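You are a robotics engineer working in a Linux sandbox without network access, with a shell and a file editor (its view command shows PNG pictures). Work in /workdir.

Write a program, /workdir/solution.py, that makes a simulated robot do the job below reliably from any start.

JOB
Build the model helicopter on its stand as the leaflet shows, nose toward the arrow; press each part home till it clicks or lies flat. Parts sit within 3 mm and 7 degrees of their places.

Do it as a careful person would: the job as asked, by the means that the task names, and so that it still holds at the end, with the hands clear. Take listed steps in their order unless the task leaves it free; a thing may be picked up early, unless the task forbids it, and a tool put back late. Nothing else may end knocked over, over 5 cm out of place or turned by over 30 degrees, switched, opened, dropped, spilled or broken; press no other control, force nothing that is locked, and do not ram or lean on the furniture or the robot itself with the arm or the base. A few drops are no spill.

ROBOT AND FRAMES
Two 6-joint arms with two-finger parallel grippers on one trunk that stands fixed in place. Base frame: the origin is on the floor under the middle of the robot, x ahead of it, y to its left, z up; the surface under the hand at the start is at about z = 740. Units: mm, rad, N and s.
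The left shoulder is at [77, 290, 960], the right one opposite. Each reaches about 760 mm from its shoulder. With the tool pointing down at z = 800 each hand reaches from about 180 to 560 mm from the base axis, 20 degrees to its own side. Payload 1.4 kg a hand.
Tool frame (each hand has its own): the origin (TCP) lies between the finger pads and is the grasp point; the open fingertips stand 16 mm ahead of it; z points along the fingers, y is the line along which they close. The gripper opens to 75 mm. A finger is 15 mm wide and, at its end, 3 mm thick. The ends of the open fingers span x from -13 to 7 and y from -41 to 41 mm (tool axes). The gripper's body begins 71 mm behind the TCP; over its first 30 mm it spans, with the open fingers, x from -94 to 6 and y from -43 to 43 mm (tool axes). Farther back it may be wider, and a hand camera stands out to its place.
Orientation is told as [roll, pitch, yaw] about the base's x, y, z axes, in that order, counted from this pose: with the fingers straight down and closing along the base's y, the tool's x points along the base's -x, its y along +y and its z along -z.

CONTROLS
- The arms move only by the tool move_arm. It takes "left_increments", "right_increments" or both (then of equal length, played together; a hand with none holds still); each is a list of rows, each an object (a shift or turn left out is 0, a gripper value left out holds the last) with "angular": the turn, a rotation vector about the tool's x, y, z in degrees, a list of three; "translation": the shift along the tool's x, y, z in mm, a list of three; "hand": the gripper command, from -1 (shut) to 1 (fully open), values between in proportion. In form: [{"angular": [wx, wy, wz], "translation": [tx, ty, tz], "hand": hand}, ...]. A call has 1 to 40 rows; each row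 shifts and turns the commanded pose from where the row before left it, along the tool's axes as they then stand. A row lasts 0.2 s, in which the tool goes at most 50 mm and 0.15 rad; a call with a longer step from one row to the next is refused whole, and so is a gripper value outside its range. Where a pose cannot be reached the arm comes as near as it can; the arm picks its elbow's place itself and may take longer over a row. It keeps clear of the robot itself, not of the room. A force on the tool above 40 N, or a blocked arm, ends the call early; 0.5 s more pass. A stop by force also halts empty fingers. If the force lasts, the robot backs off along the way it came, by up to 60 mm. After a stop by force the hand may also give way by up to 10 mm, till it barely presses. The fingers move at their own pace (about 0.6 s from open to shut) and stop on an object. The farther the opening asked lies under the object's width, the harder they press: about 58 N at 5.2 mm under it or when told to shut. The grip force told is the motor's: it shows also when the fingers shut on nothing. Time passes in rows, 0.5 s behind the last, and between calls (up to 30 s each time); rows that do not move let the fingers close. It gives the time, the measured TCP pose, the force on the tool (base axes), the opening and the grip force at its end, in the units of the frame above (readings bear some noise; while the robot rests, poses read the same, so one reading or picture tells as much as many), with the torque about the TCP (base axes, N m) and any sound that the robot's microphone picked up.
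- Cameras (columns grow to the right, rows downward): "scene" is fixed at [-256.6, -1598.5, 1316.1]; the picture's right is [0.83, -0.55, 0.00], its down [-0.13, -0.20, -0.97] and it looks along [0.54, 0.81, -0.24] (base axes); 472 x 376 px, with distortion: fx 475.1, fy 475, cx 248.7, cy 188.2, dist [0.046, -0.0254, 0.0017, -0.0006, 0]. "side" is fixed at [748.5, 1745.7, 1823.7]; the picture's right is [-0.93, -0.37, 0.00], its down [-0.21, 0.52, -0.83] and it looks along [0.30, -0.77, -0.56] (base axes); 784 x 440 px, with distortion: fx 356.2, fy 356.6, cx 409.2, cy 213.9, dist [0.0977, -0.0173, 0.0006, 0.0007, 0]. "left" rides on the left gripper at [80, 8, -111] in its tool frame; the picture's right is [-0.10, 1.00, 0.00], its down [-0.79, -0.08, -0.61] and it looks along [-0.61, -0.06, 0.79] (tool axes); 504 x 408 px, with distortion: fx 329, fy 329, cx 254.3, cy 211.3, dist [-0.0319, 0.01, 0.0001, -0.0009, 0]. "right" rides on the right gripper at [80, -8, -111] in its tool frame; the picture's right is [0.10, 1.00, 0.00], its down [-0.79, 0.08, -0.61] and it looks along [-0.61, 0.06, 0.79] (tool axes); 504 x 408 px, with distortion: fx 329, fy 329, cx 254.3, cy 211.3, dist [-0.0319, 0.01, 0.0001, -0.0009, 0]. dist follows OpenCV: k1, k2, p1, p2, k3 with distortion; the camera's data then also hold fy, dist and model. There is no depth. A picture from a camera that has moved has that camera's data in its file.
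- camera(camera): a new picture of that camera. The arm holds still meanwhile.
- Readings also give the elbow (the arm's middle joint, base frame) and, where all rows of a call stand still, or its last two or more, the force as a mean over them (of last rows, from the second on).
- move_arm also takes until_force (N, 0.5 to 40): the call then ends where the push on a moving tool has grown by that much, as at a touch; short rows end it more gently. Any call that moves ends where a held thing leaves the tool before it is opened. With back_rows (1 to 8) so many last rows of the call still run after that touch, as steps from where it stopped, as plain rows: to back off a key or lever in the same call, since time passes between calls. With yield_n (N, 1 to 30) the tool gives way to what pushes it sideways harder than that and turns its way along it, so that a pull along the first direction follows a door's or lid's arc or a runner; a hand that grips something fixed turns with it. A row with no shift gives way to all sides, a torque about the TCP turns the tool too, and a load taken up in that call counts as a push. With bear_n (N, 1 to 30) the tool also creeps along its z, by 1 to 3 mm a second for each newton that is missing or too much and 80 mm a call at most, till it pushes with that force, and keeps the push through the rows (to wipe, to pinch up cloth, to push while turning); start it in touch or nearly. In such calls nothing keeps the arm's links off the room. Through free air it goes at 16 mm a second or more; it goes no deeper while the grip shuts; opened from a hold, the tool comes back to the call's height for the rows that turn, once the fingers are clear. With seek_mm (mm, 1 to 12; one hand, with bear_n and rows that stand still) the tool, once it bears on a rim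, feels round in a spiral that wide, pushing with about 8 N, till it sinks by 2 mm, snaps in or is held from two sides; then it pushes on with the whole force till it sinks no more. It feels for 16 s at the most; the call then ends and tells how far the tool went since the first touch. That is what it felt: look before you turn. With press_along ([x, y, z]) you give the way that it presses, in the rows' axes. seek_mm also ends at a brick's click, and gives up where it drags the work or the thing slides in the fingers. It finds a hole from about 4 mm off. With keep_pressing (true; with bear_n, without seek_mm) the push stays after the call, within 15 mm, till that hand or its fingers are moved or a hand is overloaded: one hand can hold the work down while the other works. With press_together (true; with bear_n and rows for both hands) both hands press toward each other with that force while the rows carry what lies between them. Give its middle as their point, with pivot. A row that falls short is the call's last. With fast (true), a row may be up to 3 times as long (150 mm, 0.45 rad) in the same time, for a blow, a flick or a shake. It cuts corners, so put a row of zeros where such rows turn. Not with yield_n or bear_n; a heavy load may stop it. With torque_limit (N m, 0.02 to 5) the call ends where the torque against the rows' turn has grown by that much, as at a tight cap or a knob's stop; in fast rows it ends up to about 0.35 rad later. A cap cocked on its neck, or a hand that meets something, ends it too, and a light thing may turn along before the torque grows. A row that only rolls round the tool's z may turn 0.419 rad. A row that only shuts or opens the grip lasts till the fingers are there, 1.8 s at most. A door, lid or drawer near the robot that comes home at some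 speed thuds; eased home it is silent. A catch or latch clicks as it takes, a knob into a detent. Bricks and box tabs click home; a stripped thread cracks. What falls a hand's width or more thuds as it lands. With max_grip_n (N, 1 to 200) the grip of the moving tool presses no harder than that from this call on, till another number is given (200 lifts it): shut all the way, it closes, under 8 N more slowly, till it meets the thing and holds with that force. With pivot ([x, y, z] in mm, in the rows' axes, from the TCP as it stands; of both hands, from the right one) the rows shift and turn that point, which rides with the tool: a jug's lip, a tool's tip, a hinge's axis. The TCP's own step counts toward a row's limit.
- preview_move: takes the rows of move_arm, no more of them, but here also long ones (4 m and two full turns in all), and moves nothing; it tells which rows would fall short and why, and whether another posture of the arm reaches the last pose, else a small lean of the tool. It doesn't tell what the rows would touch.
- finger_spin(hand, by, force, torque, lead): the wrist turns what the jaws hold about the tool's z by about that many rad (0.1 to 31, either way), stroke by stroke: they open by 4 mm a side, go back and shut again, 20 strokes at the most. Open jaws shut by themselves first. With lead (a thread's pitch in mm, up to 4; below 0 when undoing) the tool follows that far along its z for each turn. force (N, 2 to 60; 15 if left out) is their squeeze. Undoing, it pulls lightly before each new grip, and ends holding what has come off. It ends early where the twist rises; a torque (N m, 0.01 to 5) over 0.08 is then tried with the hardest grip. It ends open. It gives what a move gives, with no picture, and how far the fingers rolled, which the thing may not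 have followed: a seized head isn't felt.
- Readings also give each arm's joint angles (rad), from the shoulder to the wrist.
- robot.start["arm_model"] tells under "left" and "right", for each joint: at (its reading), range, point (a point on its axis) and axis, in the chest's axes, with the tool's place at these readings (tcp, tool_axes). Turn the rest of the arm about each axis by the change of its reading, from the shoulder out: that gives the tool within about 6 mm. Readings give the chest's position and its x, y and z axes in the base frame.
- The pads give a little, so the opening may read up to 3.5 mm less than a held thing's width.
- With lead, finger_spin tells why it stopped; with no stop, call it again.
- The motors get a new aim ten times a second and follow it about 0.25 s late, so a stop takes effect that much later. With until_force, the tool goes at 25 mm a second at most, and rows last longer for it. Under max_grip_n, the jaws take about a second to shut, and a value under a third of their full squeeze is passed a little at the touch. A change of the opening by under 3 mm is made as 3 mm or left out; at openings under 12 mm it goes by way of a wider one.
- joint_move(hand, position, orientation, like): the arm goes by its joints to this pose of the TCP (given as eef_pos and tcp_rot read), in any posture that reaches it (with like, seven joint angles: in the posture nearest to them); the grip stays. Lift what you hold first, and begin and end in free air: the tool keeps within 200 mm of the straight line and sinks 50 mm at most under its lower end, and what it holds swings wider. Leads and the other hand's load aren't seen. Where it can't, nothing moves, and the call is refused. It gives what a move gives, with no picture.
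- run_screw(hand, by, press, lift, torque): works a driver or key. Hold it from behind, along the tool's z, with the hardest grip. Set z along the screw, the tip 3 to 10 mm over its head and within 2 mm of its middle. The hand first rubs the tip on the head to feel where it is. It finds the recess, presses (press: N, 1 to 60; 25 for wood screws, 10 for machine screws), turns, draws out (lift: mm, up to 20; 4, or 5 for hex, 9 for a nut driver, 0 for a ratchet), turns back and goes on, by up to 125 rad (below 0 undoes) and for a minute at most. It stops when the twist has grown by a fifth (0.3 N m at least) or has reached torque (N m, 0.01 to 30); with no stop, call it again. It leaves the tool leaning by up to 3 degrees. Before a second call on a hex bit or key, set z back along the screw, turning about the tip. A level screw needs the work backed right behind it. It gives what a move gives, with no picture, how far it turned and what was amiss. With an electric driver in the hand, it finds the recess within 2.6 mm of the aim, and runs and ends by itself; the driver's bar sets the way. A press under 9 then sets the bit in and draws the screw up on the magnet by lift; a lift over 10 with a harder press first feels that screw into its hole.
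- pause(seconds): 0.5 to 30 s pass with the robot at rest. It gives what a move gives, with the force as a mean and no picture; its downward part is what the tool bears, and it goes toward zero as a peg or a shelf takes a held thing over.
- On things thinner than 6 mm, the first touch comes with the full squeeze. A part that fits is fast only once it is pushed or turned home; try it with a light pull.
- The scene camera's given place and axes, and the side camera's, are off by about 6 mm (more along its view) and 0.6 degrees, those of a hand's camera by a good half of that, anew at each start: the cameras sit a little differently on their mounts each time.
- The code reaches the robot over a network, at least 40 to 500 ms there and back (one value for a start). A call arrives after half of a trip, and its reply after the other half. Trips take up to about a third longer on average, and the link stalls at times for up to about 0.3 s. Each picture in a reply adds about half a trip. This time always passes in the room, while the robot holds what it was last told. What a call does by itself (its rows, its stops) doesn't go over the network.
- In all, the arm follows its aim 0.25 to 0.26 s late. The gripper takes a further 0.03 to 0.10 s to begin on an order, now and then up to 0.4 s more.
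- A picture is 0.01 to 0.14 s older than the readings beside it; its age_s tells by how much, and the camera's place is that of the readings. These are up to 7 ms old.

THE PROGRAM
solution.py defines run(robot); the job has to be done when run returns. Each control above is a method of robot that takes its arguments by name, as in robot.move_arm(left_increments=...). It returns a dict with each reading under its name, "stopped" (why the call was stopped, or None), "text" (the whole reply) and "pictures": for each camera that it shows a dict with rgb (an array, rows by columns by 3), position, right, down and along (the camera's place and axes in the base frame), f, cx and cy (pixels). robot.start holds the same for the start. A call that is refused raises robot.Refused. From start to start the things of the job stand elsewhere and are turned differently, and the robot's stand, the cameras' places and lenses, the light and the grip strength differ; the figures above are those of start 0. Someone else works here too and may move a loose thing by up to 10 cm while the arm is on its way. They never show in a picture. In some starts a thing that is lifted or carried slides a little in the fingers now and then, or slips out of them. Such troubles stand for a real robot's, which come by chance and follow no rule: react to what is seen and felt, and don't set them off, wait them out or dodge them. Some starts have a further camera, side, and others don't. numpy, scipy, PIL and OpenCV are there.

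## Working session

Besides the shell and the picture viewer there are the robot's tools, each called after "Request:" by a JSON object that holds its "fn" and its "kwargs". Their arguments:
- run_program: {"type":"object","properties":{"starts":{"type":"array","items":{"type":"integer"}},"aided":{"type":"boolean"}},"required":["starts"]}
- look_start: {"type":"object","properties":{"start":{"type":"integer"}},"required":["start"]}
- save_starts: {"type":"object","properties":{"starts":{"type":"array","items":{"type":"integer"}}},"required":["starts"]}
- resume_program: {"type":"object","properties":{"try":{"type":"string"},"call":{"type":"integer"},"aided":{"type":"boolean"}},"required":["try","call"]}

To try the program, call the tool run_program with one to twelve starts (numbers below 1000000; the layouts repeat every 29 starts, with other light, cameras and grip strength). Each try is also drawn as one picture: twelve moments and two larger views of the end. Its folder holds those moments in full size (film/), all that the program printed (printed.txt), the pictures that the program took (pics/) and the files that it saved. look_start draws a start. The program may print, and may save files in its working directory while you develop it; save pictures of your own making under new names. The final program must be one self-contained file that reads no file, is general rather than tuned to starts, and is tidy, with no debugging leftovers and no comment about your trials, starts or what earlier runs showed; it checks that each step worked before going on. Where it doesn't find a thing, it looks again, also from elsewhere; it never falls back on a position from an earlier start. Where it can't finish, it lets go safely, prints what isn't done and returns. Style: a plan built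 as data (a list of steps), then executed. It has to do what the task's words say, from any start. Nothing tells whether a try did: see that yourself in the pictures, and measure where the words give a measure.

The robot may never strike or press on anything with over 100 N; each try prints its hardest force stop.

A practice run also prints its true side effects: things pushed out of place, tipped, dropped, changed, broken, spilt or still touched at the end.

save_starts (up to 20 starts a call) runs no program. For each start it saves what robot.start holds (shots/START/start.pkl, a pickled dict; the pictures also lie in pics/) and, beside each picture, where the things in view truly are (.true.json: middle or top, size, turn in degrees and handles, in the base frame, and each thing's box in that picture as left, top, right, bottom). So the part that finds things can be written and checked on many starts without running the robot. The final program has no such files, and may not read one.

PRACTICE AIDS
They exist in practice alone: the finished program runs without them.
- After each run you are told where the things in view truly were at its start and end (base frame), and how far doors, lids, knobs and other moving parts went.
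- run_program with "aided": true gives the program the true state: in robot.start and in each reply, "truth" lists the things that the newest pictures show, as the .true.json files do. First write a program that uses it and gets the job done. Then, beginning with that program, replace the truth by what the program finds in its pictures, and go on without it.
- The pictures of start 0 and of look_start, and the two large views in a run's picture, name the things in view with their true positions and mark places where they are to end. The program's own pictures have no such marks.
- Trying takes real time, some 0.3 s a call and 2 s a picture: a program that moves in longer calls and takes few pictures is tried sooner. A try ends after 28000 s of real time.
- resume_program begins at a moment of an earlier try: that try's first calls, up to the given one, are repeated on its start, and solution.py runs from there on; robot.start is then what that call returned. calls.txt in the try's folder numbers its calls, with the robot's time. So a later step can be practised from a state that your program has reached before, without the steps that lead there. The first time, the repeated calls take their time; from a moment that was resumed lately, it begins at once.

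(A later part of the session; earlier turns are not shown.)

```bash
cd /workdir && cat src/c_parts.py src/e_calibration.py
```

```text
from b_arm import *
# ---------------------------------------------------------------- the gripper and the kit

FINGER = [[(5.3, 0, 16), (5.3, 2.8, 16), (-5.6, 0, 16), (-5.6, 2.2, 16), (5.4, 7.6, -11.1), (5.4, 1, -11.1),
           (-18, 0, 2.2), (-44.8, 0, -40)],
          [(5.4, 7.6, -11.1), (5.4, 1, -11.1), (5.5, 22.8, -48), (5.5, 4, -48), (-42.8, 0.5, -40)]]
FINGER_BASE = box(-62, 6, 0, 23, -72, -46)
HOUSING = [box(-94, 6, -45, 45, -175, -71),
           np.array([(x, y, z) for x, z in ((62, -123), (96, -97), (111, -116), (77, -143)) for y in (-30, 30)], float),
           box(-80, 77, -25, 25, -150, -123), box(-85, -3, -40, 40, -270, -175)]


def both_fingers(solids, opening):
    return [(np.add(corners, (0, opening / 2, 0)) * (1, side, 1), "dark") for corners in solids for side in (-1, 1)]


@cache
def fingers(opening):
    return Shape(both_fingers(FINGER, opening))


@cache
def gripper(opening):
    return Shape(both_fingers(FINGER + [FINGER_BASE], opening) + [(corners, "dark") for corners in HOUSING], 4.0)


def placed(x, y, turn, rest):
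    return pose(rz(turn), (x, y, 0)) @ rest


class Kind:
    """A kind of thing: its shape (z up as built, nose toward -x), the ways it can lie and the ways to grip it.

    folds: how many turns about z leave it the same. lies: its rotations as it usually rests on the table.
    pinches: (middle, width, frames whose y is the closing line, cost, whether it can be fitted from that grip).
    """

    def __init__(self, name, solids, folds=1, pinches=(), lies=(np.eye(3),)):
        self.name, self.shape, self.folds = name, Shape(solids), folds
        self.turns = np.array([pose(rz(2 * np.pi * i / folds)) for i in range(folds)])
        self.rests = [self.resting(R) for R in lies]
        self.grips = [(pose(A, middle) @ pose(ry(lean) @ FINGERS_DOWN) @ shift(0, 0, -depth), width,
                       cost + 0.12 * (depth - 5), fits)
                      for middle, width, frames, cost, fits in pinches for A in frames for depth in (5, 8.5, 12)
                      for lean in np.arange(-150, 151, 5) * DEG]

    def resting(self, R):
        """The pose on the table with this rotation, and the turn after which it looks the same again."""
        period = 1 if abs(R[2, 2]) < 0.99 else (self.folds < ROUND) / self.folds
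        return pose(R, (0, 0, TABLE - (self.shape.vertices @ R[2]).min())), 2 * np.pi * period

    @cached_property
    def any_rests(self):
        """The usual rests and those in which it may end after a fall."""
        rests = list(self.rests)
        for down in self.shape.undersides():
            if all((self.turns[:, :3, :3] @ down @ -rest[2, :3]).max() < 0.93 for rest, _ in rests):
                rests.append(self.resting(Rotation.align_vectors([-UP], [down])[0].as_matrix()))
        return rests

    def nearest(self, T, other):
        """Of the poses that look the same as T, the one that is turned most like the other."""
        turn = inv(T) @ other
        angle = np.arctan2(turn[1, 0] - turn[0, 1], turn[0, 0] + turn[1, 1])
        pitch = 2 * np.pi / self.folds
        return T @ pose(rz(angle if self.folds == ROUND else pitch * np.round(angle / pitch)))

    def offset(self, T, other):
        """The turn and the shift, in the frame of T, that bring a thing to the other pose."""
        return untwist(inv(T) @ self.nearest(other, T))

    def alike(self, T, other):
        offset = self.offset(T, other)
        return norm(offset[:3]) < 0.3 and norm(offset[3:]) < 9


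def headings(*degrees):
    return [rz(a * DEG) for a in degrees]


def stand_solids():
    solids = [(box(-68.2, -46.1, 2.9, 9.3, 10, 12), "gold"),
              (plate([(-68.2, 15, 11), (-68.2, -2.7, 11), (-85.9, 6.1, 11)], (0, 0, 2)), "gold"),
              (box(-89.7, 89.7, -51.7, 51.7, 2.7, 11.95), "slate"), (box(-70, 70, -32, 32, 0, 2.7), "dark")]
    for y in (-34, 34):
        for s in (-1, 1):
            solids += [(box(-15.7, 15.7, y + 4.15 * s, y + 7.5 * s, 11.95, 19), "dark"),
                       (box(57.1 * s, 61.8 * s, y - 5.7, y + 5.7, 11.95, 17.1), "dark")]
    return solids


def gear_solids():
    solids = [box(-37.9, 37.9, -14.8, 14.8, 19, 27.7)]
    for s in (-1, 1):
        solids += [rod((-55, 34 * s, 3), (55, 34 * s, 3), 2.85), drum(2.8, 27.7, 33.2, 28 * s)]
        for x in (-30, 30):
            solids += [rod((x, 34 * s, 3), (x, 27.4 * s, 17), 2.1), rod((x, 27.4 * s, 17), (x, 14 * s, 22.4), 2.1)]
    return [(corners, "light") for corners in solids]


def frame_solids():
    solids = [(corners, "dark") for corners in (box(-94.8, -41.2, -20, 20, 7.9, 12.6), box(-107, -41.2, -23.3, 23.3, 0, 7.9),
                                                box(-41.2, 107, -16, 16, 0, 7.9), box(-91.6, -44.3, -12.9, 12.9, 7.9, 12.65))]
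    for x, outer, inner, top in ((-24, 12.7, 9.7, 16.2), (34, 12.7, 9.7, 16.2), (5, 6.9, 3.2, 35.6)):
        solids += [(drum(outer, 7.9, top, x), "light"), (drum(inner, 7.9, top + 0.05, x), "dark")]
    for x, half, top in ((65.1, 14.4, 12.5), (93.7, 11.4, 15.5)):
        solids += [(box(x - 11.45, x + 11.45, -half, half, 7.9, top), "light"),
                   (box(x - 8.5, x + 8.5, 3 - half, half - 3, 7.9, top + 0.05), "dark")]
    return solids


def tail_solids():
    fins = [plate([(88.2, 0, 23.6), (x, 0, z), (x + 9.5, 0, z), (108, 0, 23.6)], (0, 1.4, 0)) for x, z in ((107, 49.9), (100.4, 0))]
    wing = plate([(x, y, 27.6) for x, y in ((62.3, 0), (76.2, 20), (83.3, 20), (83.3, -20), (76.2, -20))], (0, 0, 1.4))
    return [(box(-8, 8, -7.5, 7.5, 0, 31.4), "dark"), (rod((8, 0, 23.6), (122.2, 0, 23.6), 2.67), "light")] + [
        (corners, "red") for corners in fins + [wing]]


def canopy_solids():
    ribs = np.array([(-46.5, 3.1, 3.8), (-39, 10.9, 13.5), (-26, 18.5, 23.8), (-9, 23.3, 33.5), (8, 23.3, 40.3),
                     (25, 23.3, 43.2), (46.5, 23.3, 43.2)])

    def skin(stations, start, count, proud):
        c, s = np.cos(np.linspace(start, np.pi - start, count)), np.abs(np.sin(np.linspace(start, np.pi - start, count)))
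        return np.vstack([np.c_[np.full(count, x), (np.interp(x, *ribs.T[:2]) + proud) * np.sign(c) * np.abs(c) ** 0.64,
                                (np.interp(x, *ribs.T[::2]) + proud) * s ** 0.64] for x in stations])

    return [(skin(ribs[:, 0], 0, 15, 0), "red"), (skin((-19.4, -9, 8, 21.6), 0.63, 11, 0.3), "dark")]


def rotor_solids(colour, pitch):
    outline = [(x, side * half + sweep, 10.7 + pitch * side * half)
               for x, half, sweep in ((7.5, 3.5, 0), (35, 10.7, 0), (134, 6.7, 6.3)) for side in (-1, 1)]
    return [(drum(8.8, 0, 13.6), colour), (drum(3, 1, 13.65), "dark")] + [
        (plate(np.array(outline) * (s, s, 1), (0, 0, 1.4)), colour) for s in (-1, 1)]


def flybar_solids():
    return [(drum(7.7, 0, 17.4), "light")] + [
        solid for s in (-1, 1) for solid in ((rod((7 * s, 0, 13), (58.2 * s, 0, 13), 0.9), "light"),
                                             (rod((58.2 * s, 0, 13), (72 * s, 0, 13), 3.3), "dark"))]


def sleeve(colour, radius, height):
    return [(drum(radius, 0, height), colour), (drum(3.2, 1, height + 0.05), "dark")]


ROUND = 24
ACROSS, EITHER_WAY = headings(0), headings(0, 180)
HUB_GRIPS = [(headings(a, -a) if a else ACROSS, (a / 35) ** 2) for a in (0, 12, 24)]
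ROTOR_GRIPS = [((0, 0, 9.5), 17.6, frames, cost, True) for frames, cost in HUB_GRIPS] + [
    ((x, (x - 35) / 15.7, 11), 21.4 - (x - 40) / 12.4, EITHER_WAY, 1.5 + x / 50, False) for x in (55, 90)]
STAND = Kind("stand", stand_solids())
BLOCK = Kind("shaft block", [(box(-24.8, 24.8, -19.8, 19.8, 0, 29.7), "brown"), (drum(3.6, 1, 29.75), "dark")], 2)
GEAR = Kind("landing gear", gear_solids(), 2, [((x, 0, 24), 29.6, ACROSS, abs(x) / 20, True) for x in (-12, 0, 12)])
FRAME = Kind("frame", frame_solids(), 1, [((-3, 0, 6.5), 32, EITHER_WAY, 0, True),
                                          ((5, 0, 30), 13.8, headings(*range(0, 360, 30)), 1.5, True)])
MOTOR = Kind("motor", [(drum(9.05, 3.1, 25.8), "light"), (drum(9.0, 0, 3.1), "dark"), (drum(4.0, 29.5, 35), "gold")], ROUND,
             [((0, 0, z), 18, ACROSS, abs(z - 16) / 12, True) for z in (15, 18, 21)], (ry(90 * DEG), np.eye(3)))
RECEIVER = Kind("receiver", [(box(-7.75, 7.75, -10.75, 10.75, 0, 17.7), "green"), (box(-4.2, 4.2, -5.2, 5.2, 10, 17.75), "dark")], 2,
                [((0, 0, 14), 21.5, ACROSS, 0, True), ((0, 0, 14), 15.5, headings(90), 0, True)])
BATTERY = Kind("battery", [(rounded(box(-23, 23, -12, 12, 0, 18), 2), "blue")], 2,
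               [((0, 0, 14), 23, ACROSS, 0, True), ((0, 0, 14), 45, headings(90), 0.7, True)])
SHAFT = Kind("main shaft", [(drum(23.1, 24.2, 28.6), "light"), (drum(2.7, 0, 107), "light"), (drum(6.7, 28.6, 40), "light")], ROUND,
             [((0, 0, 38), 13.4, ACROSS, 0, True)] + [((0, 0, z), 5.4, ACROSS, z / 80, True) for z in (50, 65, 85)], (ry(105 * DEG),))
TAIL = Kind("tail boom", tail_solids(), 1, [((0, 0, 24), 15, EITHER_WAY, 0, True)] + [
    ((x, 0, 23.6), 5.3, [rx(a * DEG) @ A for a in (-55, -45, -35, 0, 35, 45, 55) for A in EITHER_WAY], 1, False) for x in (28, 44)],
    (np.eye(3), ry(-8.3 * DEG) @ rx(90 * DEG), ry(-8.3 * DEG) @ rx(-90 * DEG)))
CANOPY = Kind("canopy", canopy_solids(), 1, [((x, 0, 17), 46.4, EITHER_WAY, abs(x - 12) / 20, True) for x in (6, 20)])
SWASHPLATE = Kind("swashplate", sleeve("blue", 12.4, 11.8), ROUND, [((0, 0, 9), 24.8, ACROSS, 0, True)])
LOWER_ROTOR = Kind("lower rotor", rotor_solids("dark", 0.12), 2, ROTOR_GRIPS)
SPACER = Kind("spacer", sleeve("gold", 7.4, 17.5), ROUND, [((0, 0, 13), 14.8, ACROSS, 0, True)])
UPPER_ROTOR = Kind("upper rotor", rotor_solids("red", -0.12), 2, ROTOR_GRIPS)
FLYBAR = Kind("flybar", flybar_solids(), 2, [((0, 0, 13), 15.3, frames, cost, True) for frames, cost in HUB_GRIPS])
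IN_BLOCK = shift(0, 0, 5.8)
BLOCK_WITH_SHAFT = Kind("shaft in its block", BLOCK.shape.pieces + [(move(IN_BLOCK, c), colour) for c, colour in SHAFT.shape.pieces], 2)


class Step:
    """A part, the part it goes on, its seat there, how far above the seat the two first meet, and whether it clicks.

    turn: its angle on the host in degrees. covers: a part that it goes over, and may take along if it comes off again.
    """

    def __init__(self, kind, host, seat, entry, clicks, turn=0, covers=None):
        self.kind, self.host, self.entry, self.clicks, self.covers = kind, host, entry, clicks, covers
        self.seat = pose(rz(turn * DEG), seat)


PLAN = [
    Step(GEAR, STAND, (0, 0, 12), entry=7, clicks=True),
    Step(FRAME, GEAR, (-5, 0, 28), entry=6, clicks=True),
    Step(MOTOR, FRAME, (-24, 0, 8), entry=9.5, clicks=True),
    Step(MOTOR, FRAME, (34, 0, 8), entry=9.5, clicks=True),
    Step(RECEIVER, FRAME, (65.1, 0, 8), entry=5, clicks=True),
    Step(BATTERY, FRAME, (-68, 0, 8), entry=5, clicks=False),
    Step(SHAFT, FRAME, (5, 0, 12), entry=24, clicks=True),
    Step(CANOPY, FRAME, (-87.5, 0, 8), entry=18, clicks=True, covers=BATTERY),
    Step(TAIL, FRAME, (93.7, 0, 8), entry=8, clicks=True),
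    Step(SWASHPLATE, SHAFT, (0, 0, 40), entry=67, clicks=False),
    Step(LOWER_ROTOR, SHAFT, (0, 0, 52), entry=55, clicks=False, turn=57),
    Step(SPACER, SHAFT, (0, 0, 66), entry=41, clicks=False),
    Step(UPPER_ROTOR, SHAFT, (0, 0, 84), entry=23, clicks=False, turn=-29),
    Step(FLYBAR, SHAFT, (0, 0, 98), entry=9, clicks=True),
]
SPINNING = (LOWER_ROTOR, UPPER_ROTOR, FLYBAR)


def place_on_stand(step):
    host = next((other for other in PLAN if other.kind is step.host), None)
    return place_on_stand(host) @ step.seat if host else step.seat


@cache
def model_after(steps):
    """The stand with the parts of these steps as one thing: without those that spin, and the most striking first."""
    parts = [(STAND, np.eye(4))] + [(step.kind, place_on_stand(step)) for step in steps if step.kind not in SPINNING]
    parts.sort(key=lambda part: part[0] is not CANOPY)
    return Kind("model", [(move(T, corners), colour) for kind, T in parts for corners, colour in kind.shape.pieces])
from d_vision import *
# ---------------------------------------------------------------- where the hands truly are

# The errors of an arm: six joint offsets, six sags under its weight, twists of its foot and of its camera.
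USUAL_ERRORS = np.r_[np.zeros(6), 0, 0.5, 0.3, 0.85, -0.55, np.zeros(13)] * DEG
ERROR_DOUBT = np.r_[np.full(6, 1.8 * DEG), np.full(6, 0.25 * DEG), np.full(3, 0.5 * DEG), 1.5, 1.5, 3,
                    np.full(3, 0.35 * DEG), 2.5, 2.5, 4.5]
PICTURE_DOUBT = spread(0.12, 0.45)


class Landmark:
    """A thing at rest on the table, for as long as it stays where it is."""

    def __init__(self, T):
        self.T, self.column = T, None

    def freedom(self):
        """Its own twists for a turn about the vertical and for shifts along x and y."""
        R = self.T[:3, :3]
        return np.array([np.r_[R[2], 0, 0, 0], np.r_[0, 0, 0, R[0]], np.r_[0, 0, 0, R[1]]]).T


class Calibration:
    """The errors of both arms and their cameras, solved together with the landmarks' places."""

    def __init__(self):
        self.errors = dict.fromkeys(SIDE, USUAL_ERRORS)
        self.columns = {side: 24 * i + np.arange(24) for i, side in enumerate(SIDE)}
        self.cov, self.landmarks, self.sightings = np.diag(np.tile(ERROR_DOUBT, 2) ** 2), [], []

    def mount(self, side):
        return CAMERA_MOUNT[side] @ twist(self.errors[side][18:])

    def foot(self, side):
        return shift(*shoulder(side)) @ twist(self.errors[side][12:18]) @ shift(*-shoulder(side))

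    def slack(self, side, q):
        return self.errors[side][:6] + self.errors[side][6:12] * weight_on_joints(q)

    def tool(self, side, q):
        return self.foot(side) @ forward(side, q + self.slack(side, q))

    def camera(self, picture):
        return self.tool(picture.side, picture.q) @ self.mount(picture.side)

    def reading(self, side, T):
        """The joint readings at which the tool truly has the pose T, and how far they are inside the limits."""
        q, room = backward(side, inv(self.foot(side)) @ T)
        q = q - self.slack(side, q - self.slack(side, q))
        return q, np.minimum(room, np.minimum(q - JOINT_LOW, JOINT_HIGH - q).min(-1))

    def predict(self, side, q, landmark):
        """The pose in the camera's frame of a landmark (None: the fingers), and its derivatives."""
        J, k = np.zeros((6, len(self.cov))), self.columns[side]
        seen = inv(self.mount(side))
        if landmark:
            T, points, axes = chain(side, q + self.slack(side, q))
            local = inv(self.foot(side)) @ landmark.T
            seen, back = seen @ inv(T) @ local, -adjoint(inv(local))
            joints = back @ np.c_[axes, np.cross(points, axes)].T
            J[:, k[:18]] = np.c_[joints, joints * weight_on_joints(q), back @ adjoint(shift(*shoulder(side)))]
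            if landmark.column:
                J[:, landmark.column:landmark.column + 3] = landmark.freedom()
        J[:, k[18:]] = -adjoint(inv(seen))
        return seen, J

    def expect(self, picture, landmark):
        """The pose that this picture should show, with its covariance."""
        seen, J = self.predict(picture.side, picture.q, landmark)
        return seen, J @ self.cov @ J.T + carry(inv(seen), PICTURE_DOUBT) * (1 if landmark else 0.1)

    def add(self, picture, landmark, fit):
        if landmark and not landmark.column:
            landmark.column = len(self.cov)
            self.landmarks.append(landmark)
            self.cov = np.pad(self.cov, (0, 3))
            self.cov[-3:, -3:] = np.diag([0.1, 5, 5]) ** 2
        cov = fit.own_cov + carry(inv(fit.own), PICTURE_DOUBT) * bool(landmark)
        self.sightings.append((picture.side, picture.q, landmark, inv(fit.own), cov))

    def solve(self, rounds=2):
        """Gauss-Newton steps in which sightings that disagree count less."""
        prior = np.r_[np.tile(ERROR_DOUBT, 2) ** -2, np.tile([1, 1e-4, 1e-4], len(self.landmarks))]
        for _ in range(rounds):
            H, g = np.diag(prior), np.zeros(len(prior))
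            g[:48] = prior[:48] * np.concatenate([self.errors[side] - USUAL_ERRORS for side in SIDE])
            for side, q, landmark, back, cov in self.sightings:
                seen, J = self.predict(side, q, landmark)
                miss = untwist(back @ seen)
                discord = miss @ np.linalg.solve(cov + J @ self.cov @ J.T, miss)
                trust = np.linalg.solve(cov, J).T * (discord < 300) / (1 + discord / 15)
                H += trust @ J
                g += trust @ miss
            self.cov = np.linalg.inv(H)
            step = -self.cov @ g
            self.errors = {side: self.errors[side] + step[k] for side, k in self.columns.items()}
            for mark in self.landmarks:
                mark.T = mark.T @ twist(mark.freedom() @ step[mark.column:mark.column + 3])
```

```bash
cd /workdir && cat src/d_vision.py src/f_world.py
```

```text
from c_parts import *
# ---------------------------------------------------------------- pictures

COLOURS = [None, "dark", "light", "slate", "red", "blue", "green", "gold", "brown"]


def sample(image, uv):
    uv = uv.astype(np.float32)
    return cv2.remap(image, uv[..., 0], uv[..., 1], cv2.INTER_LINEAR, borderMode=cv2.BORDER_REPLICATE)


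def table_colour(images):
    """The commonest colour in the half of these pictures that the fingers leave free."""
    logs = np.log(np.vstack([image[:len(image) // 2:3, ::3].reshape(-1, 3) for image in images]) + 8.0)
    tint = logs - logs[:, 1:2]
    near = np.ones(len(logs), bool)
    for width in (0.25, 0.12, 0.06):
        near = norm(tint - np.median(tint[near], axis=0)) < width
    return np.median(tint[near], axis=0) + np.median(logs[near, 1])


class Picture:
    """A hand camera's picture, freed of distortion, with the joint angles at which it was taken."""

    def __init__(self, data, side, opening, table, held=None):
        K = np.array([[data["f"], 0, data["cx"]], [0, data.get("fy", data["f"]), data["cy"]], [0, 0, 1]])
        self.f, self.c, self.size = np.diag(K)[:2], K[:2, 2], np.array(data["rgb"].shape[1::-1])
        maps = cv2.initUndistortRectifyMap(K, np.array(data.get("dist", [0] * 5), float), None, K,
                                           tuple(self.size), cv2.CV_32FC1)
        rgb = cv2.remap(data["rgb"].astype(np.float32), *maps, cv2.INTER_CUBIC, borderMode=cv2.BORDER_REPLICATE)
        self.rgb = cv2.GaussianBlur(np.clip(rgb, 0, 255), (0, 0), 0.6)
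        axes = Rotation.from_matrix(np.array([data["right"], data["down"], data["along"]]).T).as_matrix()
        self.q = backward(side, pose(axes, data["position"]) @ inv(CAMERA_MOUNT[side]))[0]
        self.side, self.opening, self.table, self.held, self.maps = side, opening, table, held, None
        self.layers = [self.rgb]

    def shared_with(self, other):
        """This picture with only the edges that the other one has too: those of what rides with the hand."""
        shared = copy(self)
        shared.layers = [self.rgb, other.rgb]
        return shared

    def project(self, points):
        return points[..., :2] / np.maximum(points[..., 2:], 1.0) * self.f + self.c

    def rays(self, uv):
        return np.c_[(np.asarray(uv, float) - self.c) / self.f, np.ones(len(uv))]

    def inside(self, uv, border=3):
        return ((uv > border) & (uv < self.size - 1 - border)).all(-1)

    def colour_maps(self):
        """For each of COLOURS, how well each pixel fits it; the first is the bare table."""
        if self.maps is None:
            logs = np.log(self.rgb + 8) - self.table
            a, b, light = logs[..., 0] - logs[..., 1], logs[..., 2] - logs[..., 1], logs.mean(-1)
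            cool, plain = 0.87 * b - 0.5 * a, ramp(np.abs(0.87 * a + 0.5 * b), 0.18, 0.1)
            self.maps = np.array([
                ramp(np.hypot(a, b / 1.4), 0.09, 0.045) * ramp(light, -0.95, -0.6),
                ramp(light, -0.4, -0.65) * plain * ramp(cool, 0.55, 0.42),
                ramp(light, -0.7, -0.35) * plain * ramp(cool, 0.04, 0.12) * ramp(cool, 0.42, 0.34),
                ramp(light, -1.0, -0.7) * plain * ramp(cool, 0.28, 0.35) * ramp(cool, 0.62, 0.52),
                ramp(a, 0.12, 0.3) * ramp(b, -0.15, -0.03),
                ramp(cool, 0.42, 0.55),
                ramp(a, -0.08, -0.2) * ramp(b, 0.1, 0.0),
                ramp(b, -0.1, -0.28) * ramp(a, -0.25, -0.15),
                ramp(a, 0.04, 0.09) * ramp(a, 0.33, 0.25) * ramp(b, 0.04, -0.02) * ramp(b, -0.4, -0.28)], np.float32)
        return self.maps

    def covered(self, shapes, margin):
        """The pixels behind these (shape, pose in the camera's frame) pairs."""
        mask = np.zeros(self.size[::-1], np.uint8)
        for shape, T in shapes:
            for corners, _ in shape.pieces:
                points = move(T, corners)
                if points[:, 2].min() > 5:
                    cv2.fillConvexPoly(mask, cv2.convexHull(self.project(points).round().astype(np.int32)), 1)
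        return cv2.dilate(mask, np.ones((2 * margin + 1,) * 2, np.uint8)) > 0


def visible_edges(picture, shape, T, others=(), outline_only=False):
    """The edge samples of a shape at pose T (camera frame) that the picture should show."""
    k = shape.exposed(inv(T)[:3, 3], outline_only)
    X = move(T, shape.point[k])
    keep = (X[:, 2] > 30) & picture.inside(picture.project(X))
    for other, place, grow in others:
        keep &= other.hit(inv(place)[:3, 3], X @ place[:3, :3], grow)[0] > 0.999
    return k[keep]


def edge_profiles(picture, shape, T, k, reach):
    """Contrast across each edge sample, how a twist of the shape moves the sample, and its weight."""
    X = move(T, shape.point[k])
    uv = picture.project(X)
    along = picture.project(X + shape.tangent[k] @ T[:3, :3].T) - uv
    t = unit(along)
    n = t[:, ::-1] * [1, -1]
    steps = np.arange(-reach - 1, reach + 1.01, 0.5)
    places = uv[:, None] + steps[:, None] * n[:, None]
    shades = np.array([sum(sample(rgb, places + a * t[:, None]) for a in (-1, 0, 1)) / 3 for rgb in picture.layers])
    slopes = norm(shades[:, :, 2:] - shades[:, :, :-2])
    slope, contrast = slopes.min(0), (slopes / ((shades[:, :, 2:] + shades[:, :, :-2]).mean(3) / 2 + 25)).min(0)
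    a = n * picture.f / X[:, 2:]
    g = np.c_[a, -(a * X[:, :2]).sum(1) / X[:, 2]] @ T[:3, :3]
    weight = np.minimum(norm(along) * shape.length[k] / 3, 1)
    return steps[1:-1], slope, contrast, np.c_[np.cross(shape.point[k], g), g], weight


def nearest_edges(steps, slope, contrast, reach):
    """Offset and strength of the likeliest edge in each profile."""
    peak = (slope[:, 1:-1] >= slope[:, 2:]) & (slope[:, 1:-1] > slope[:, :-2])
    strength = peak * contrast[:, 1:-1]
    j = (strength / (strength + 0.15) * np.exp(-(steps[1:-1] / reach) ** 2)).argmax(1)
    i = np.arange(len(j))
    a, b, c = slope[i, j], slope[i, j + 1], slope[i, j + 2]
    offset = steps[j + 1] + np.clip(0.25 * (a - c) / np.minimum(a - 2 * b + c, -1e-6), -0.5, 0.5)
    return offset, strength[i, j] ** 2 / (strength[i, j] ** 2 + 0.08 ** 2)


def fuse(A, cov_a, B, cov_b):
    """The pose and covariance from two independent estimates."""
    gain = cov_a @ np.linalg.inv(cov_a + cov_b)
    return A @ twist(gain @ untwist(inv(A) @ B)), cov_a - gain @ cov_a


class Fit:
    """The pose (camera frame) at which a shape's edges lie best on a picture's, near a guess with a covariance."""

    def __init__(self, picture, shape, guess, cov, others=(), outline_only=False):
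        self.T, self.cov, self.quality, self.seen = guess, cov, 0.0, 0.0
        self.guess = guess  # DEV
        prior = np.linalg.inv(cov)
        for reach in (None, 3.0, 2.0, 1.5, 1.5):
            if reach != 1.5:
                k = visible_edges(picture, shape, self.T, others, outline_only)
            if len(k) < 8:
                return
            if reach is None:
                self.T = guess @ twist(self.search(picture, shape, k[::1 + len(k) // 500], cov))
                continue
            steps, slope, contrast, J, weight = edge_profiles(picture, shape, self.T, k, reach)
            offset, strength = nearest_edges(steps, slope, contrast, reach)
            away, step = untwist(inv(guess) @ self.T), np.zeros(6)
            for _ in range(3):
                w = weight * strength / (1 + ((offset - J @ step) / (0.35 * reach)) ** 2)
                info, pull = J.T @ (J * w[:, None]), J.T @ (w * offset)
                step = np.linalg.solve(info + prior, pull - prior @ away)
            self.T = self.T @ twist(step)
        self.seen = weight.sum()
        self.quality = (weight * strength * (np.abs(offset - J @ step) < 1)).sum() / self.seen
        self.settle(shape.point[k], info, pull - info @ step, guess)

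    def settle(self, points, info, pull, guess):
        """Weighs the fit against the guess; an outline that is slightly too wide makes a thing seem nearer."""
        X, eye = move(self.T, points), inv(self.T)[:3, 3] - points.mean(0)
        size = norm(unit(X) - unit(X.mean(0))).mean() * norm(eye)
        depth = np.r_[0, 0, 0, eye] * (0.003 + 0.0005 * norm(eye) / size)
        self.own_cov = np.linalg.inv(info + np.linalg.inv(spread(20, 50)))
        self.own = self.T @ twist(self.own_cov @ pull)
        self.own_cov = self.own_cov + np.outer(depth, depth) + spread(6 / size, 0.08)
        self.T, self.cov = fuse(guess, self.cov, self.own, self.own_cov)

    def search(self, picture, shape, k, cov):
        """Tries twists drawn from the covariance, ever closer round the best of them."""
        J = edge_profiles(picture, shape, self.T, k, 0)[3]
        reach = np.clip(np.ceil(3 * np.percentile(np.sqrt(((J @ cov) * J).sum(1)), 90)), 2, 40)
        steps, _, contrast, J, weight = edge_profiles(picture, shape, self.T, k, reach)
        strength = contrast / (contrast + 0.12)
        strength -= ndimage.uniform_filter1d(strength, 17, axis=1)
        root, dice, best = np.linalg.cholesky(cov), np.random.default_rng(0), np.zeros((1, 6))
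        for width, keep in ((1.0, 24), (0.4, 12), (0.16, 6), (0.07, 1)):
            blurred = ndimage.gaussian_filter1d(strength, max(0.3 * width * reach, 0.5), axis=1)
            tries = np.vstack([best, np.repeat(best, 900 // len(best), 0) + width * dice.normal(size=(900 // len(best) * len(best), 6))])
            index = np.clip(np.round(2 * (tries @ root.T @ J.T - steps[0])), 0, len(steps) - 1).astype(int)
            score = blurred[np.arange(len(k)), index] @ weight
            best = tries[np.argsort(0.004 * abs(score.max()) * (tries ** 2).sum(1) - score)[:keep]]
        return root @ best[0]


class Finder:
    """Finds things that lie on the table in one picture, by their colours."""

    def __init__(self, picture, camera, hidden):
        self.picture, self.camera, self.view = picture, camera, inv(camera)
        self.scale = picture.f[0] / (1.15 * (camera[2, 3] - TABLE))
        self.maps = picture.colour_maps() * ~hidden
        self.known = np.pad(~hidden[2:-2, 2:-2], 2)
        wide = np.ones((2 * int(round(2.5 * self.scale)) + 1,) * 2, np.uint8)
        self.rough = np.array([self.maps[0]] + [cv2.dilate(m, wide) for m in self.maps[1:]])

    def scores(self, shape, rest, turn, spots, maps):
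        """How well the shape, resting so and turned so, fits the picture at each of these spots."""
        T = placed(*spots.mean(0), turn, rest)
        points, colours = shape.looks(move(inv(T), self.camera[:3, 3]) - shape.middle)
        X = move(self.view @ placed(0, 0, turn, rest), points) + (spots @ self.view[:3, :2].T)[:, None]
        u, v = np.moveaxis(np.clip(self.picture.project(X) + 0.5, 0, self.picture.size - 1).astype(int), -1, 0)
        layer = np.array([COLOURS.index(c) for c in colours])
        match, known, own = maps[layer, v, u], self.known[v, u], layer > 0
        inner, outer = ((match * known)[:, k].sum(1) / (known[:, k].sum(1) + 1e-6) for k in (own, ~own))
        return inner * np.sqrt(outer) * ramp(known.mean(1), 0.3, 0.75) * (0.8 + 0.2 * known.mean(1))

    def shown(self, shape, T):
        """The share of a shape at pose T that the picture shows."""
        X = move(self.view @ T, shape.probes)
        u, v = np.clip(self.picture.project(X) + 0.5, 0, self.picture.size - 1).astype(int).T
        share = (self.known[v, u] & (X[:, 2] > 30)).mean()
        return share * ramp(share, 0.3, 0.8)

    def agreement(self, shape, T):
        around = np.array(list(product((0, -1.5, 1.5), repeat=2)))
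        return self.scores(shape, shift(-T[0, 3], -T[1, 3], 0) @ T, 0, T[:2, 3] + around, self.maps).max()

    def polish(self, shape, rest, x, y, turn):
        around = np.array([[i, j] for i in (0, -1, 1) for j in (0, -1, 1)])
        for step in (3.0, 2.0, 2.0, 1.0, 1.0):
            turns = turn + np.array([0, -1, 1]) * min(1.5 * step / shape.radius, 0.2)
            centre = np.array([x, y]) + move(placed(0, 0, turn, rest), shape.middle)[:2]
            spots = [centre - move(placed(0, 0, t, rest), shape.middle)[:2] + step * around for t in turns]
            scores = np.array([self.scores(shape, rest, t, s, self.maps) for t, s in zip(turns, spots)])
            i, j = np.unravel_index(scores.argmax(), scores.shape)
            (x, y), turn = spots[i][j], turns[i]
        return scores.max(), placed(x, y, turn, rest)

    def find(self, shape, rests, near=None, within=np.inf):
        """The likeliest (score, pose) pairs; the search starts from the colour of the shape's first solid."""
        key = self.maps[COLOURS.index(shape.pieces[0][1])] > 0.4
        size = int(self.scale * (60 + shape.radius))
        key &= cv2.blur(self.maps[0], (size, size)) > 0.12 * cv2.blur(self.known.astype(np.float32), (size, size))
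        v, u = np.nonzero(key)
        cell = max(2, int(4 * self.scale))
        first = np.unique(v // cell * 1000 + u // cell, return_index=True)[1]
        rays = self.picture.rays(np.c_[u[first], v[first]]) @ self.camera[:3, :3].T
        rays, found = rays[rays[:, 2] < -0.3], []
        for rest, period in rests:
            anchor = move(rest, shape.solids[0][1])
            seeds = self.camera[:2, 3] + rays[:, :2] * (anchor[2] - self.camera[2, 3]) / rays[:, 2:]
            seeds = seeds[(seeds[:, 0] > 120) & (seeds[:, 0] < 850)]
            if near is not None:
                seeds = seeds[norm(seeds - near[:2]) < within + shape.radius]
            patch = np.unique(np.round(seeds / 150), axis=0, return_inverse=True)[1].ravel()
            for group in (seeds[patch == i] for i in range(patch.max(initial=-1) + 1)):
                turns = np.arange(0, max(period, 0.01), min(7 / shape.radius, 0.4))
                spots = [group - (rz(t) @ anchor)[:2] for t in turns]
                scores = np.array([self.scores(shape, rest, t, s, self.rough) for t, s in zip(turns, spots)])
                for _ in range(3):
                    i, j = np.unravel_index(scores.argmax(), scores.shape)
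                    if scores[i, j] > 0.4:
                        found.append((scores[i, j], rest, *spots[i][j], turns[i]))
                    scores[np.ix_(np.cos(turns - turns[i]) > 0.5, norm(group - group[j]) < 15)] = 0
        found.sort(key=lambda f: -f[0])
        return sorted((self.polish(shape, *f[1:]) for f in found[:10]), key=lambda f: -f[0])
from e_calibration import *
# ---------------------------------------------------------------- what is on the table

CELL = 5.0
GRID = np.stack(np.meshgrid(np.arange(100, 950, CELL), np.arange(-800, 800, CELL), indexing="ij"), -1)


def on_grid(field, points):
    cells = np.clip(np.round((points[..., :2] - GRID[0, 0]) / CELL).astype(int), 0, np.array(field.shape) - 1)
    return field[cells[..., 0], cells[..., 1]]


def body_cost(points):
    """The cost of sets of points for being near the robot's chest plate, or its mast and shoulders."""
    depths = [np.minimum(front - points[..., 0], top - points[..., 2]).max(-1) for front, top in ((185, 885), (115, 1010))]
    return (np.maximum(0, np.maximum(*depths)) / 6) ** 2


class Thing(Landmark):
    """A thing at rest; sunk: how deep it sits in or on another; later: the cost of fetching it when its turn comes."""

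    def __init__(self, kind, T, sunk=0.0):
        super().__init__(T)
        self.kind, self.sunk, self.later = kind, sunk, None


class Fitted:
    """A part of the model, which goes where the stand goes."""

    def __init__(self, step, stand):
        self.step, self.kind, self.place, self.stand = step, step.kind, place_on_stand(step), stand

    @property
    def T(self):
        return self.stand.T @ self.place


class World:
    """The things in view, the model as far as it is built, and the ground that other things take up.

    It also remembers grips that failed, tool poses that a hand could not get to, and things that were not really there.
    """

    def __init__(self):
        self.cal, self.things, self.stand, self.fitted = Calibration(), [], None, []
        self.room, self.safe_height = np.full(GRID.shape[:2], 100.0), TABLE + 140
        self.clicks, self.mishaps, self.blocked, self.illusions = 0, [], [], []

    def model(self):
        return [self.stand] + self.fitted

    def set_stand(self, stand):
        self.things = [stand] + self.fitted + [thing for thing in self.things if thing not in self.model() + [stand]]
        self.stand, stand.kind = stand, STAND
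        for part in self.fitted:
            part.stand = stand

    def seat(self, step):
        return self.stand.T @ place_on_stand(step)

    def loose(self, kind):
        return [thing for thing in self.things if thing.kind is kind and thing not in self.fitted]

    def done(self):
        return tuple(step for step in PLAN if any(part.step is step for part in self.fitted))

    def todo(self):
        return [step for step in PLAN if step not in self.done()]

    def steps_before(self, step):
        return self.todo()[:self.todo().index(step)]

    def missing(self):
        """The kinds of which fewer parts are known than the steps still need."""
        needed = [step.kind for step in self.todo()]
        return [kind for kind in dict.fromkeys(needed) if len(self.loose(kind)) < needed.count(kind)]

    def build(self, step):
        self.fitted.append(Fitted(step, self.stand))
        self.things.append(self.fitted[-1])
        return self.fitted[-1]

    def unbuild(self, part):
        self.fitted.remove(part)
        self.things.remove(part)

    def after(self, steps, spare=None, keep=False):
        """The world as it will be after these steps, or (keep) with their parts also where they lie now."""
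        later = copy(self)
        later.things, later.fitted = list(self.things), list(self.fitted)
        for step in steps:
            for used in [thing for thing in later.loose(step.kind) if thing is not spare and not keep][:1]:
                later.things.remove(used)
            later.build(step)
        return later

    def gap(self, shape, T, limit, ignore=None):
        """The gap between a shape at pose T and the things, up to a limit."""
        for thing in self.things:
            if thing is not ignore and limit > 0:
                limit = thing.kind.shape.gap(shape, inv(thing.T) @ T, limit)
        return limit

    def crowding(self, points):
        """The cost of sets of points for being near the robot's own body, or over ground that is not bare table."""
        inside = np.maximum(0, 12 - on_grid(self.room, points).min(-1))
        return (inside / 22) ** 2 + body_cost(points)

    def strain(self, side, *tools):
        """The cost of tool poses for bringing the arm near its limits or the room, the worst of the sets given."""
        room = self.cal.reading(side, np.array(tools))[1].min(0)
        cost = np.where(room > 0.02, 2 * ramp(room, 0.3, 0) ** 2, np.inf) + self.crowding(wrist_corners(side, tools[0]))
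        return cost + sum(6 * ramp(unlikeness(np.array(tools), T, 120).min(0), 1.0, 0.4)
                          for hand, T in self.blocked if hand == side)

    def free_rests(self, kind, lies, ignore):
        """Poses at which a part could be put down with room round it: some for each rest and turn."""
        taken = self.room <= 0
        for thing in self.things:
            if thing is not ignore:
                cells = np.round((move(thing.T, thing.kind.shape.probes)[:, :2] - GRID[0, 0]) / CELL).astype(np.int32)
                taken |= cv2.fillConvexPoly(np.zeros(taken.shape, np.uint8), cv2.convexHull(cells[:, ::-1].copy()), 1) > 0
        free = ndimage.distance_transform_edt(~taken & (GRID[..., 0] > 200)) * CELL
        spots, rests = GRID[30:85:4, 70:251:4].reshape(-1, 2), []
        for rest, period in lies:
            for turn in np.arange(0, max(period, 0.01), 30 * DEG):
                outline = move(placed(0, 0, turn, rest), kind.shape.probes[::7])[:, :2]
                around = on_grid(free, spots[:, None] + outline).min(1)
                for y in (-260, 0, 260):
                    score = np.minimum(around, 60) - norm((spots - (380, y)) * (1, 1.5)) / 7 - 1000 * (around < 18)
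                    if score.max() > -100:
                        rests.append(placed(*spots[score.argmax()], turn, rest))
        return rests
```

```bash
cd /workdir && cat src/g_planner.py src/j_fitting.py
```

```text
from f_world import *
# ---------------------------------------------------------------- planning

MOVE_COST = 4.0
TAKE_MARGIN, LEAVE_MARGIN = 11, 7
HOVER = 30.0
HULL = np.vstack([corners for corners, _ in both_fingers(FINGER + [FINGER_BASE], 0.01)] + HOUSING)
HULL_SLIDE = np.sign(HULL[:, 1]) * (HULL[:, 2] > -73) * (np.abs(HULL[:, 1]) < 40) / 2
HULL_ROOM = 1.5 + 5 * ramp(HULL[:, 2], 0, -60)
PUSH_TURNS = np.array([rz(aside * DEG) @ ry(-lean * DEG) @ rz(roll * DEG) @ FINGERS_DOWN for aside, lean, roll
                       in product(range(-100, 101, 25), range(15, 56, 5), (-105, -80, -40, 0, 40, 80, 105))])


def hull_points(tools, openings):
    """The gripper's corners in the base frame, for any number of poses and openings."""
    points = HULL + np.multiply.outer(np.multiply.outer(openings, HULL_SLIDE), (0, 1, 0))
    return points @ np.swapaxes(tools[..., :3, :3], -1, -2) + tools[..., None, :3, 3]


def tightness(gap):
    return 0.25 * (5 - gap) ** 2 if gap > 1.2 else np.inf


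class Station:
    """A pose at which a part is taken or left, with what each hand, grip and turn of the part costs there."""

    def __init__(self, planner, world, T, rise=HOVER, seat=False, skews=(0,)):
        self.planner, self.world, self.T, self.rise, self.seat, self.checked = planner, world, T, rise, seat, set()
        grips, parts = planner.grips, T @ planner.kind.turns
        down, tilt = (np.einsum("sj,gj->gs", parts[:, 2, :3], grips[:, :3, axis]) for axis in (2, 1))
        g, turn = np.nonzero((down < -0.15) & (np.abs(tilt) * planner.widths[:, None] < 8) & (planner.fits | (not seat))[:, None])
        g, turn, skew = np.tile(g, len(skews)), np.tile(turn, len(skews)), np.repeat(skews, len(g))
        tools = parts[turn] @ grips[g]
        middles = tools[:, :3, 3] + 8 * tools[:, :3, 2]
        tools[:, :3, :3] = Rotation.from_rotvec(np.outer(skew, UP)).as_matrix() @ tools[:, :3, :3]
        tools[:, :3, 3] = middles - 8 * tools[:, :3, 2]
        openings = (planner.widths[g] + 16 * np.abs(np.sin(skew))) / np.cos(skew) + (LEAVE_MARGIN if seat else TAKE_MARGIN)
        points = hull_points(tools, openings)
        low = (points[..., 2] - TABLE - HULL_ROOM).min(1)
        keep = np.flatnonzero(low > -7 * (g == len(planner.kind.grips)))
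        self.grip, self.turn, self.skew, self.tools, self.openings = (a[keep] for a in (g, turn, skew, tools, openings.clip(0, 75)))
        lean, tilt = np.arccos(-self.tools[:, 2, 2].clip(-1, 1)), np.arcsin(self.tools[:, 2, 1])
        cost = (lean / (0.65 if seat else 1.0)) ** 2 + (tilt * planner.widths[self.grip] / 5) ** 2
        cost += seat * (6 * ramp(-self.tools[:, 2, 0], 0.26, 0.67) + body_cost(points[keep] - (22, 0, 20)))
        cost += (self.skew / 0.3) ** 2 + 1.5 * (self.skew != 0) + 2.2 * ramp(low[keep], 2, -7) + world.crowding(points[keep])
        self.cost = np.array([cost + world.strain(side, self.tools, lifted(self.tools, rise), backed(self.tools, rise)) for side in SIDE])
        self.gather()

    def gather(self):
        self.best = np.full((len(SIDE), len(self.planner.grips)), np.inf)
        for best, cost in zip(self.best, self.cost):
            np.minimum.at(best, self.grip, cost)

    def overhang(self, shape, tool):
        """The cost of passing close by the model on the way down to a tool pose."""
        gap = 14
        for height, part in product(range(0, 181, 30), self.world.fitted[2:]):
            gap = part.kind.shape.gap(shape, inv(part.T) @ lifted(tool, height), gap) if gap > 0 else 0
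        return 12 * ramp(gap, 14, 0) ** 2

    def confirm(self, k):
        """Adds the cost of near misses to a choice; tells whether that had been done before."""
        if k in self.checked:
            return True
        planner, tool, g = self.planner, self.tools[k], self.grip[k]
        shape = gripper(round(self.openings[k]))
        if planner.grip_is_free(g):
            gap = planner.kind.shape.gap(shape, inv(self.T @ planner.kind.turns[self.turn[k]]) @ tool, 3.5) + 1.5
            gap = max(gap, 2 * (g == len(planner.kind.grips)))
            for height in np.arange(0, self.rise + 1, 10):
                gap = self.world.gap(shape, backed(tool, height), gap, planner.part)
            self.cost[:, k] += tightness(gap) + (0 if self.seat else self.overhang(shape, tool))
        else:
            self.cost[:, self.grip == g] = np.inf
        self.checked.add(k)
        self.gather()
        return False


class Pick:
    """One hand's cheapest use of a grip at a station."""

    def __init__(self, station, hand, grip):
        planner, k = station.planner, np.where(station.grip == grip, station.cost[hand], np.inf).argmin()
        self.station, self.index, self.side = station, k, list(SIDE)[hand]
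        self.tool, self.opening, self.skew = station.tools[k], station.openings[k], station.skew[k]
        self.part = station.T @ planner.kind.turns[station.turn[k]]
        self.grip, self.width, self.fits = planner.grips[grip], planner.widths[grip], planner.fits[grip]


class Push:
    """A stroke with shut fingers that brings a part from a place where it cannot be gripped to a better one.

    way: the part's poses in turn. spots: where the fingertip may meet it, coming from behind and passing over its height.
    """

    def __init__(self, world, part, way, spots, behind, height, cost):
        R = rz(np.arctan2(behind[1], behind[0])) @ PUSH_TURNS
        overhang = np.maximum(0, R[:, :, 2] @ behind / -R[:, 2, 2])
        k, spots = np.tile(np.flatnonzero(overhang < 1.05), len(spots)), np.repeat(spots, (overhang < 1.05).sum(), 0)
        self.after, (tools, ends) = way[-1], np.tile(np.eye(4), (2, len(k), 1, 1))
        for poses, tips in ((tools, spots + np.outer(7 + 0.8 * height * overhang[k], behind)),
                            (ends, move(way[-1] @ inv(way[0]), spots + 2 * behind))):
            tips[:, 2] = TABLE + 3 + np.abs(R[k, 2, :2]) @ (5.6, 2.8)
            poses[:, :3, :3], poses[:, :3, 3] = R[k], tips - 16 * R[k, :, 2]
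        points = hull_points(tools, 0.0)
        cost += 3 * np.arccos(-tools[:, 2, 2]) ** 2 + world.crowding(np.hstack([points, hull_points(ends, 0.0)]))
        cost += np.where((points[..., 2] - TABLE > HULL_ROOM).all(1), 0, np.inf)
        cost += 3 * sum(world.gap(part.kind.shape, T, 2, part) < 2 for T in way[1:])
        costs = np.array([cost + world.strain(side, tools, lifted(tools, HOVER), ends) for side in SIDE])
        self.cost = np.inf
        for hand, k in zip(*np.unravel_index(costs.argsort(axis=None)[:60], costs.shape)):
            if costs[hand, k] >= self.cost:
                break
            gap = part.kind.shape.gap(gripper(0), inv(part.T) @ tools[k], 5)
            for share in np.linspace(0, 1, 10) if gap > 1.2 else ():
                gap = world.gap(gripper(0), tools[k] + share * (ends[k] - tools[k]), gap, part)
            if costs[hand, k] + tightness(gap) < self.cost:
                self.cost, self.side, self.tool, self.end = costs[hand, k] + tightness(gap), list(SIDE)[hand], tools[k], ends[k]


def swings(world, part):
    """Pushes on one arm of a long part that turn it about its hub, toward the robot."""
    hub, length = part.T[:3, 3], part.kind.shape.radius
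    for along, angle in product((part.T[:3, 0], -part.T[:3, 0]), (45, 65, 85)):
        behind = np.cross(UP, along) * np.sign(-along[1] or 1)
        turn = -angle * DEG * np.sign(np.cross(along, behind)[2])
        way = [shift(*hub) @ pose(rz(a)) @ shift(*-hub) @ part.T for a in np.linspace(0, turn, 9)]
        yield Push(world, part, way, [hub + length * (share * along + 0.07 * behind) for share in (0.56, 0.75, 0.9)],
                   behind, 12, MOVE_COST)


def shoves(world, part):
    """Pushes at the middle of a part that slide it over the table."""
    middle = move(part.T, part.kind.shape.middle)
    points = move(part.T, part.kind.shape.probes) - middle
    for heading, distance in product(range(0, 360, 40), (45, 80)):
        behind, aside, _ = rz(heading * DEG).T
        inline = points[np.abs(points @ aside) < 7]
        way = [shift(*-length * behind) @ part.T for length in np.linspace(0, distance, 6)]
        yield Push(world, part, way, [middle + (inline @ behind).max() * behind], behind,
                   middle[2] + inline[:, 2].max() - TABLE, 2 * MOVE_COST + distance / 30)


class Planner:
    """Finds the cheapest way of a part to its seat: straight there, or by way of one or two rests on the table.

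    If other steps come first, the part has to be put down where it can be taken again after them.
    """

    def __init__(self, world, step, part=None, held=None):
        self.world, self.kind, self.part, self.held = world, step.kind, part, held
        self.first, self.free = world.steps_before(step), {}
        grips = self.kind.grips + ([(held.grip, held.width, 0, held.fits)] if held else [])
        self.grips, self.widths, self.costs, self.fits = (np.array(column) for column in zip(*grips))
        self.costs += sum(1.5 * ramp(unlikeness(self.grips, grip, 20), 0.6, 0.1)
                          for kind, grip in world.mishaps if kind is self.kind)
        later = world.after(self.first, part)
        self.goal = Station(self, later, later.seat(step), step.entry + 10, seat=True)
        self.rests, self.lies = [], 0

    def grip_is_free(self, g):
        if g not in self.free:
            shut = gripper(round(self.widths[g]) + 2)
            self.free[g] = g == len(self.kind.grips) or self.kind.shape.gap(shut, self.grips[g], 1) > 0
        return self.free[g]

    def cheapest(self, start):
        """The cost and the picks, taking and leaving in turn, that are cheapest by what is known so far."""
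        first = start.best if start else np.full_like(self.goal.best, np.inf)
        if self.held:
            first[list(SIDE).index(self.held.side), -1] = 0
        onward, layers = [self.goal.best + self.costs + MOVE_COST], []
        table = np.array([station.best for station in self.rests])
        for _ in range(2 if self.rests else 0):
            layers.append(table + (table + onward[-1]).min((1, 2), keepdims=True))
            onward.append(layers[-1].min(0) + self.costs + MOVE_COST)
        totals = first + np.array(onward)
        totals[0] += np.inf if self.first else 0
        level, hand, grip = np.unravel_index(totals.argmin(), totals.shape)
        if np.isinf(totals.min()):
            return np.inf, []
        picks = [Pick(start, hand, grip)] if start else []
        for i in reversed(range(level)):
            station = self.rests[layers[i][:, hand, grip].argmin()]
            picks.append(Pick(station, hand, grip))
            hand, grip = np.unravel_index((station.best + onward[i]).argmin(), station.best.shape)
            picks.append(Pick(station, hand, grip))
        return totals.min(), picks + [Pick(self.goal, hand, grip)]

    def search(self, T=None):
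        start = None
        if self.part:
            squares_up = self.kind.shape.radius < 69 and (self.kind.folds < ROUND or T[2, 2] < 0.9)
            start = Station(self, self.world, T, skews=np.array([0, -18, 18, -33, 33] if squares_up else [0]) * DEG)
            if np.isinf(start.best.min()):
                return np.inf, []
        while True:
            cost, picks = self.cheapest(start)
            if all([pick.station.confirm(pick.index) for pick in picks]):
                lies = self.kind.any_rests if np.isinf(cost) and self.lies else self.kind.rests
                if cost < 2 * MOVE_COST + 1 or len(lies) <= self.lies:
                    return cost, picks
                crowded = self.world.after(self.first, self.part, keep=True)
                self.rests += [Station(self, crowded, rest) for rest in crowded.free_rests(self.kind, lies[self.lies:], self.part)]
                self.lies = len(lies)

    def solve(self):
        """The least cost and its moves: picks, after a push if that helps."""
        cost, moves = self.search(self.part and self.part.T)
        on_the_table = self.part and not self.part.sunk
        for pushes, worth, possible in ((swings, 3.5, self.kind in SPINNING), (shoves, 6, True)):
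            if on_the_table and possible and cost > worth * MOVE_COST:
                for push in sorted(pushes(self.world, self.part), key=lambda push: push.cost):
                    if push.cost + MOVE_COST < cost:
                        onward, picks = self.search(push.after)
                        if push.cost + onward < cost:
                            cost, moves = push.cost + onward, [push] + picks
        return cost, moves
from i_hand import *
# ---------------------------------------------------------------- fitting a part by feel

FLEX = 0.25  # mm that the readings sink for each newton without the part moving
NUDGE = 6.0
NEARLY_HOME = 4.7


class Fitting:
    """One try at putting the held part into its seat."""

    def __init__(self, hand, step, seat):
        self.hand, self.step, self.seat, self.tool = hand, step, seat, seat @ hand.held.grip
        self.clicks, self.pressed = hand.world.clicks, False

    def offset(self):
        return (self.hand.T @ inv(self.hand.held.grip) - self.seat)[:3, 3]

    def height(self):
        return self.offset()[2] + FLEX * max(0, self.hand.force[2])

    def astray(self):
        """Whether the part is so far off its line that it must have slipped off the rim."""
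        return norm(self.offset()[:2]) > 7.5

    def state(self, tag, *a):  # DEV
        x = untwist(inv(self.seat) @ self.hand.T @ inv(self.hand.held.grip))  # DEV
        log(tag, x[:3] / DEG, self.offset(), "h", self.height(), "F", self.hand.force, *a)  # DEV

    def land(self):
        """Lowers the part till it touches, or till it is past the rim and then as far as it slides."""
        hand, entry = self.hand, self.step.entry
        for height in (8, 5):
            if hand.force[2] < TOUCH:
                hand.line(lifted(self.tool, entry + height), 3)
        hand.lower(self.tool, max(entry - 5, 0))
        self.state("land")  # DEV
        if self.height() < entry - 4.5:
            self.slide()

    def slide(self):
        """Slides the part down as far as it goes under a light push."""
        hand = self.hand
        tool = shift(*self.offset()[:2] / 2, 0) @ self.tool
        for _ in range(8):
            hand.lower(tool, -3, steer=False)
            before = self.height()
            self.state("low")  # DEV
            if before < 2 or self.astray():
                break
            hand.lean(hand.T, -NUDGE * UP)
            if self.height() > before - 1.5:
                break
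        self.state("slide")  # DEV

    def feel(self, reach):
        """Rubs the part lightly to and fro over the rim, in a star; tells whether it has dropped in."""
        hand, rim = self.hand, self.height()
        push, drag, bias = TOUCH, 0.8, np.zeros(3)
        start = np.arctan2(-self.offset()[1], -self.offset()[0])
        for leg in range(14):
            spot = reach * rz(start + leg * 160 * DEG)[:, 0]
            way = unit((spot - self.offset()) * (1, 1, 0))
            hand.lean(shift(*spot) @ lifted(self.tool, rim), drag * way + bias - push * UP)
            self.state("leg", spot[:2], "drag", drag, "push", push)  # DEV
            if self.height() < rim - 2.2:
                return True
            if self.astray():
                break
            miss = (spot - self.offset()) * (1, 1, 0)
            drag = np.clip(drag + 0.12 * miss @ way, 0, 2.5)
            bias += 0.06 * miss
            push += 0.5 * (TOUCH - hand.force[2])
        return False

    def home(self):
        if self.step.clicks:
            return self.hand.world.clicks > self.clicks
        return -4.5 < self.height() < 2.8 and self.hand.force[2] > 3.5 and not self.astray()

    def press(self):
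        """Presses harder and harder till the part is home and all that should have clicked has done so."""
        hand, due = self.hand, sum(step.clicks for step in self.hand.world.done() + (self.step,))
        self.pressed = True
        hand.lean(hand.T, -NUDGE * UP)
        for force in (8, 13, 18, 23, 28, 32, 35):
            hand.bear(force)
            self.state("press %d" % force)  # DEV
            home = self.home()
            if home and hand.world.clicks >= due or self.height() < -4.5:
                break
        hand.relax()
        self.state("relaxed")  # DEV
        return home

    def complete(self, reach):
        """Works the part past each rim that stops it and presses it home; tells whether it is there."""
        self.land()
        rim, entry = self.height(), self.step.entry
        if rim < min(NEARLY_HOME, 0.62 * entry):
            return self.press()
        for _ in range(3):
            if not self.feel(reach) or self.astray():
                break
            self.slide()
            if self.height() - max(0, rim - entry) < NEARLY_HOME:
                return self.press()
        return self.height() < min(entry - 2, NEARLY_HOME + 1.5) and self.press()

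    def withdraw(self):
        self.hand.relax()
        self.hand.line(lifted(self.tool, self.step.entry + 13), 6)
```

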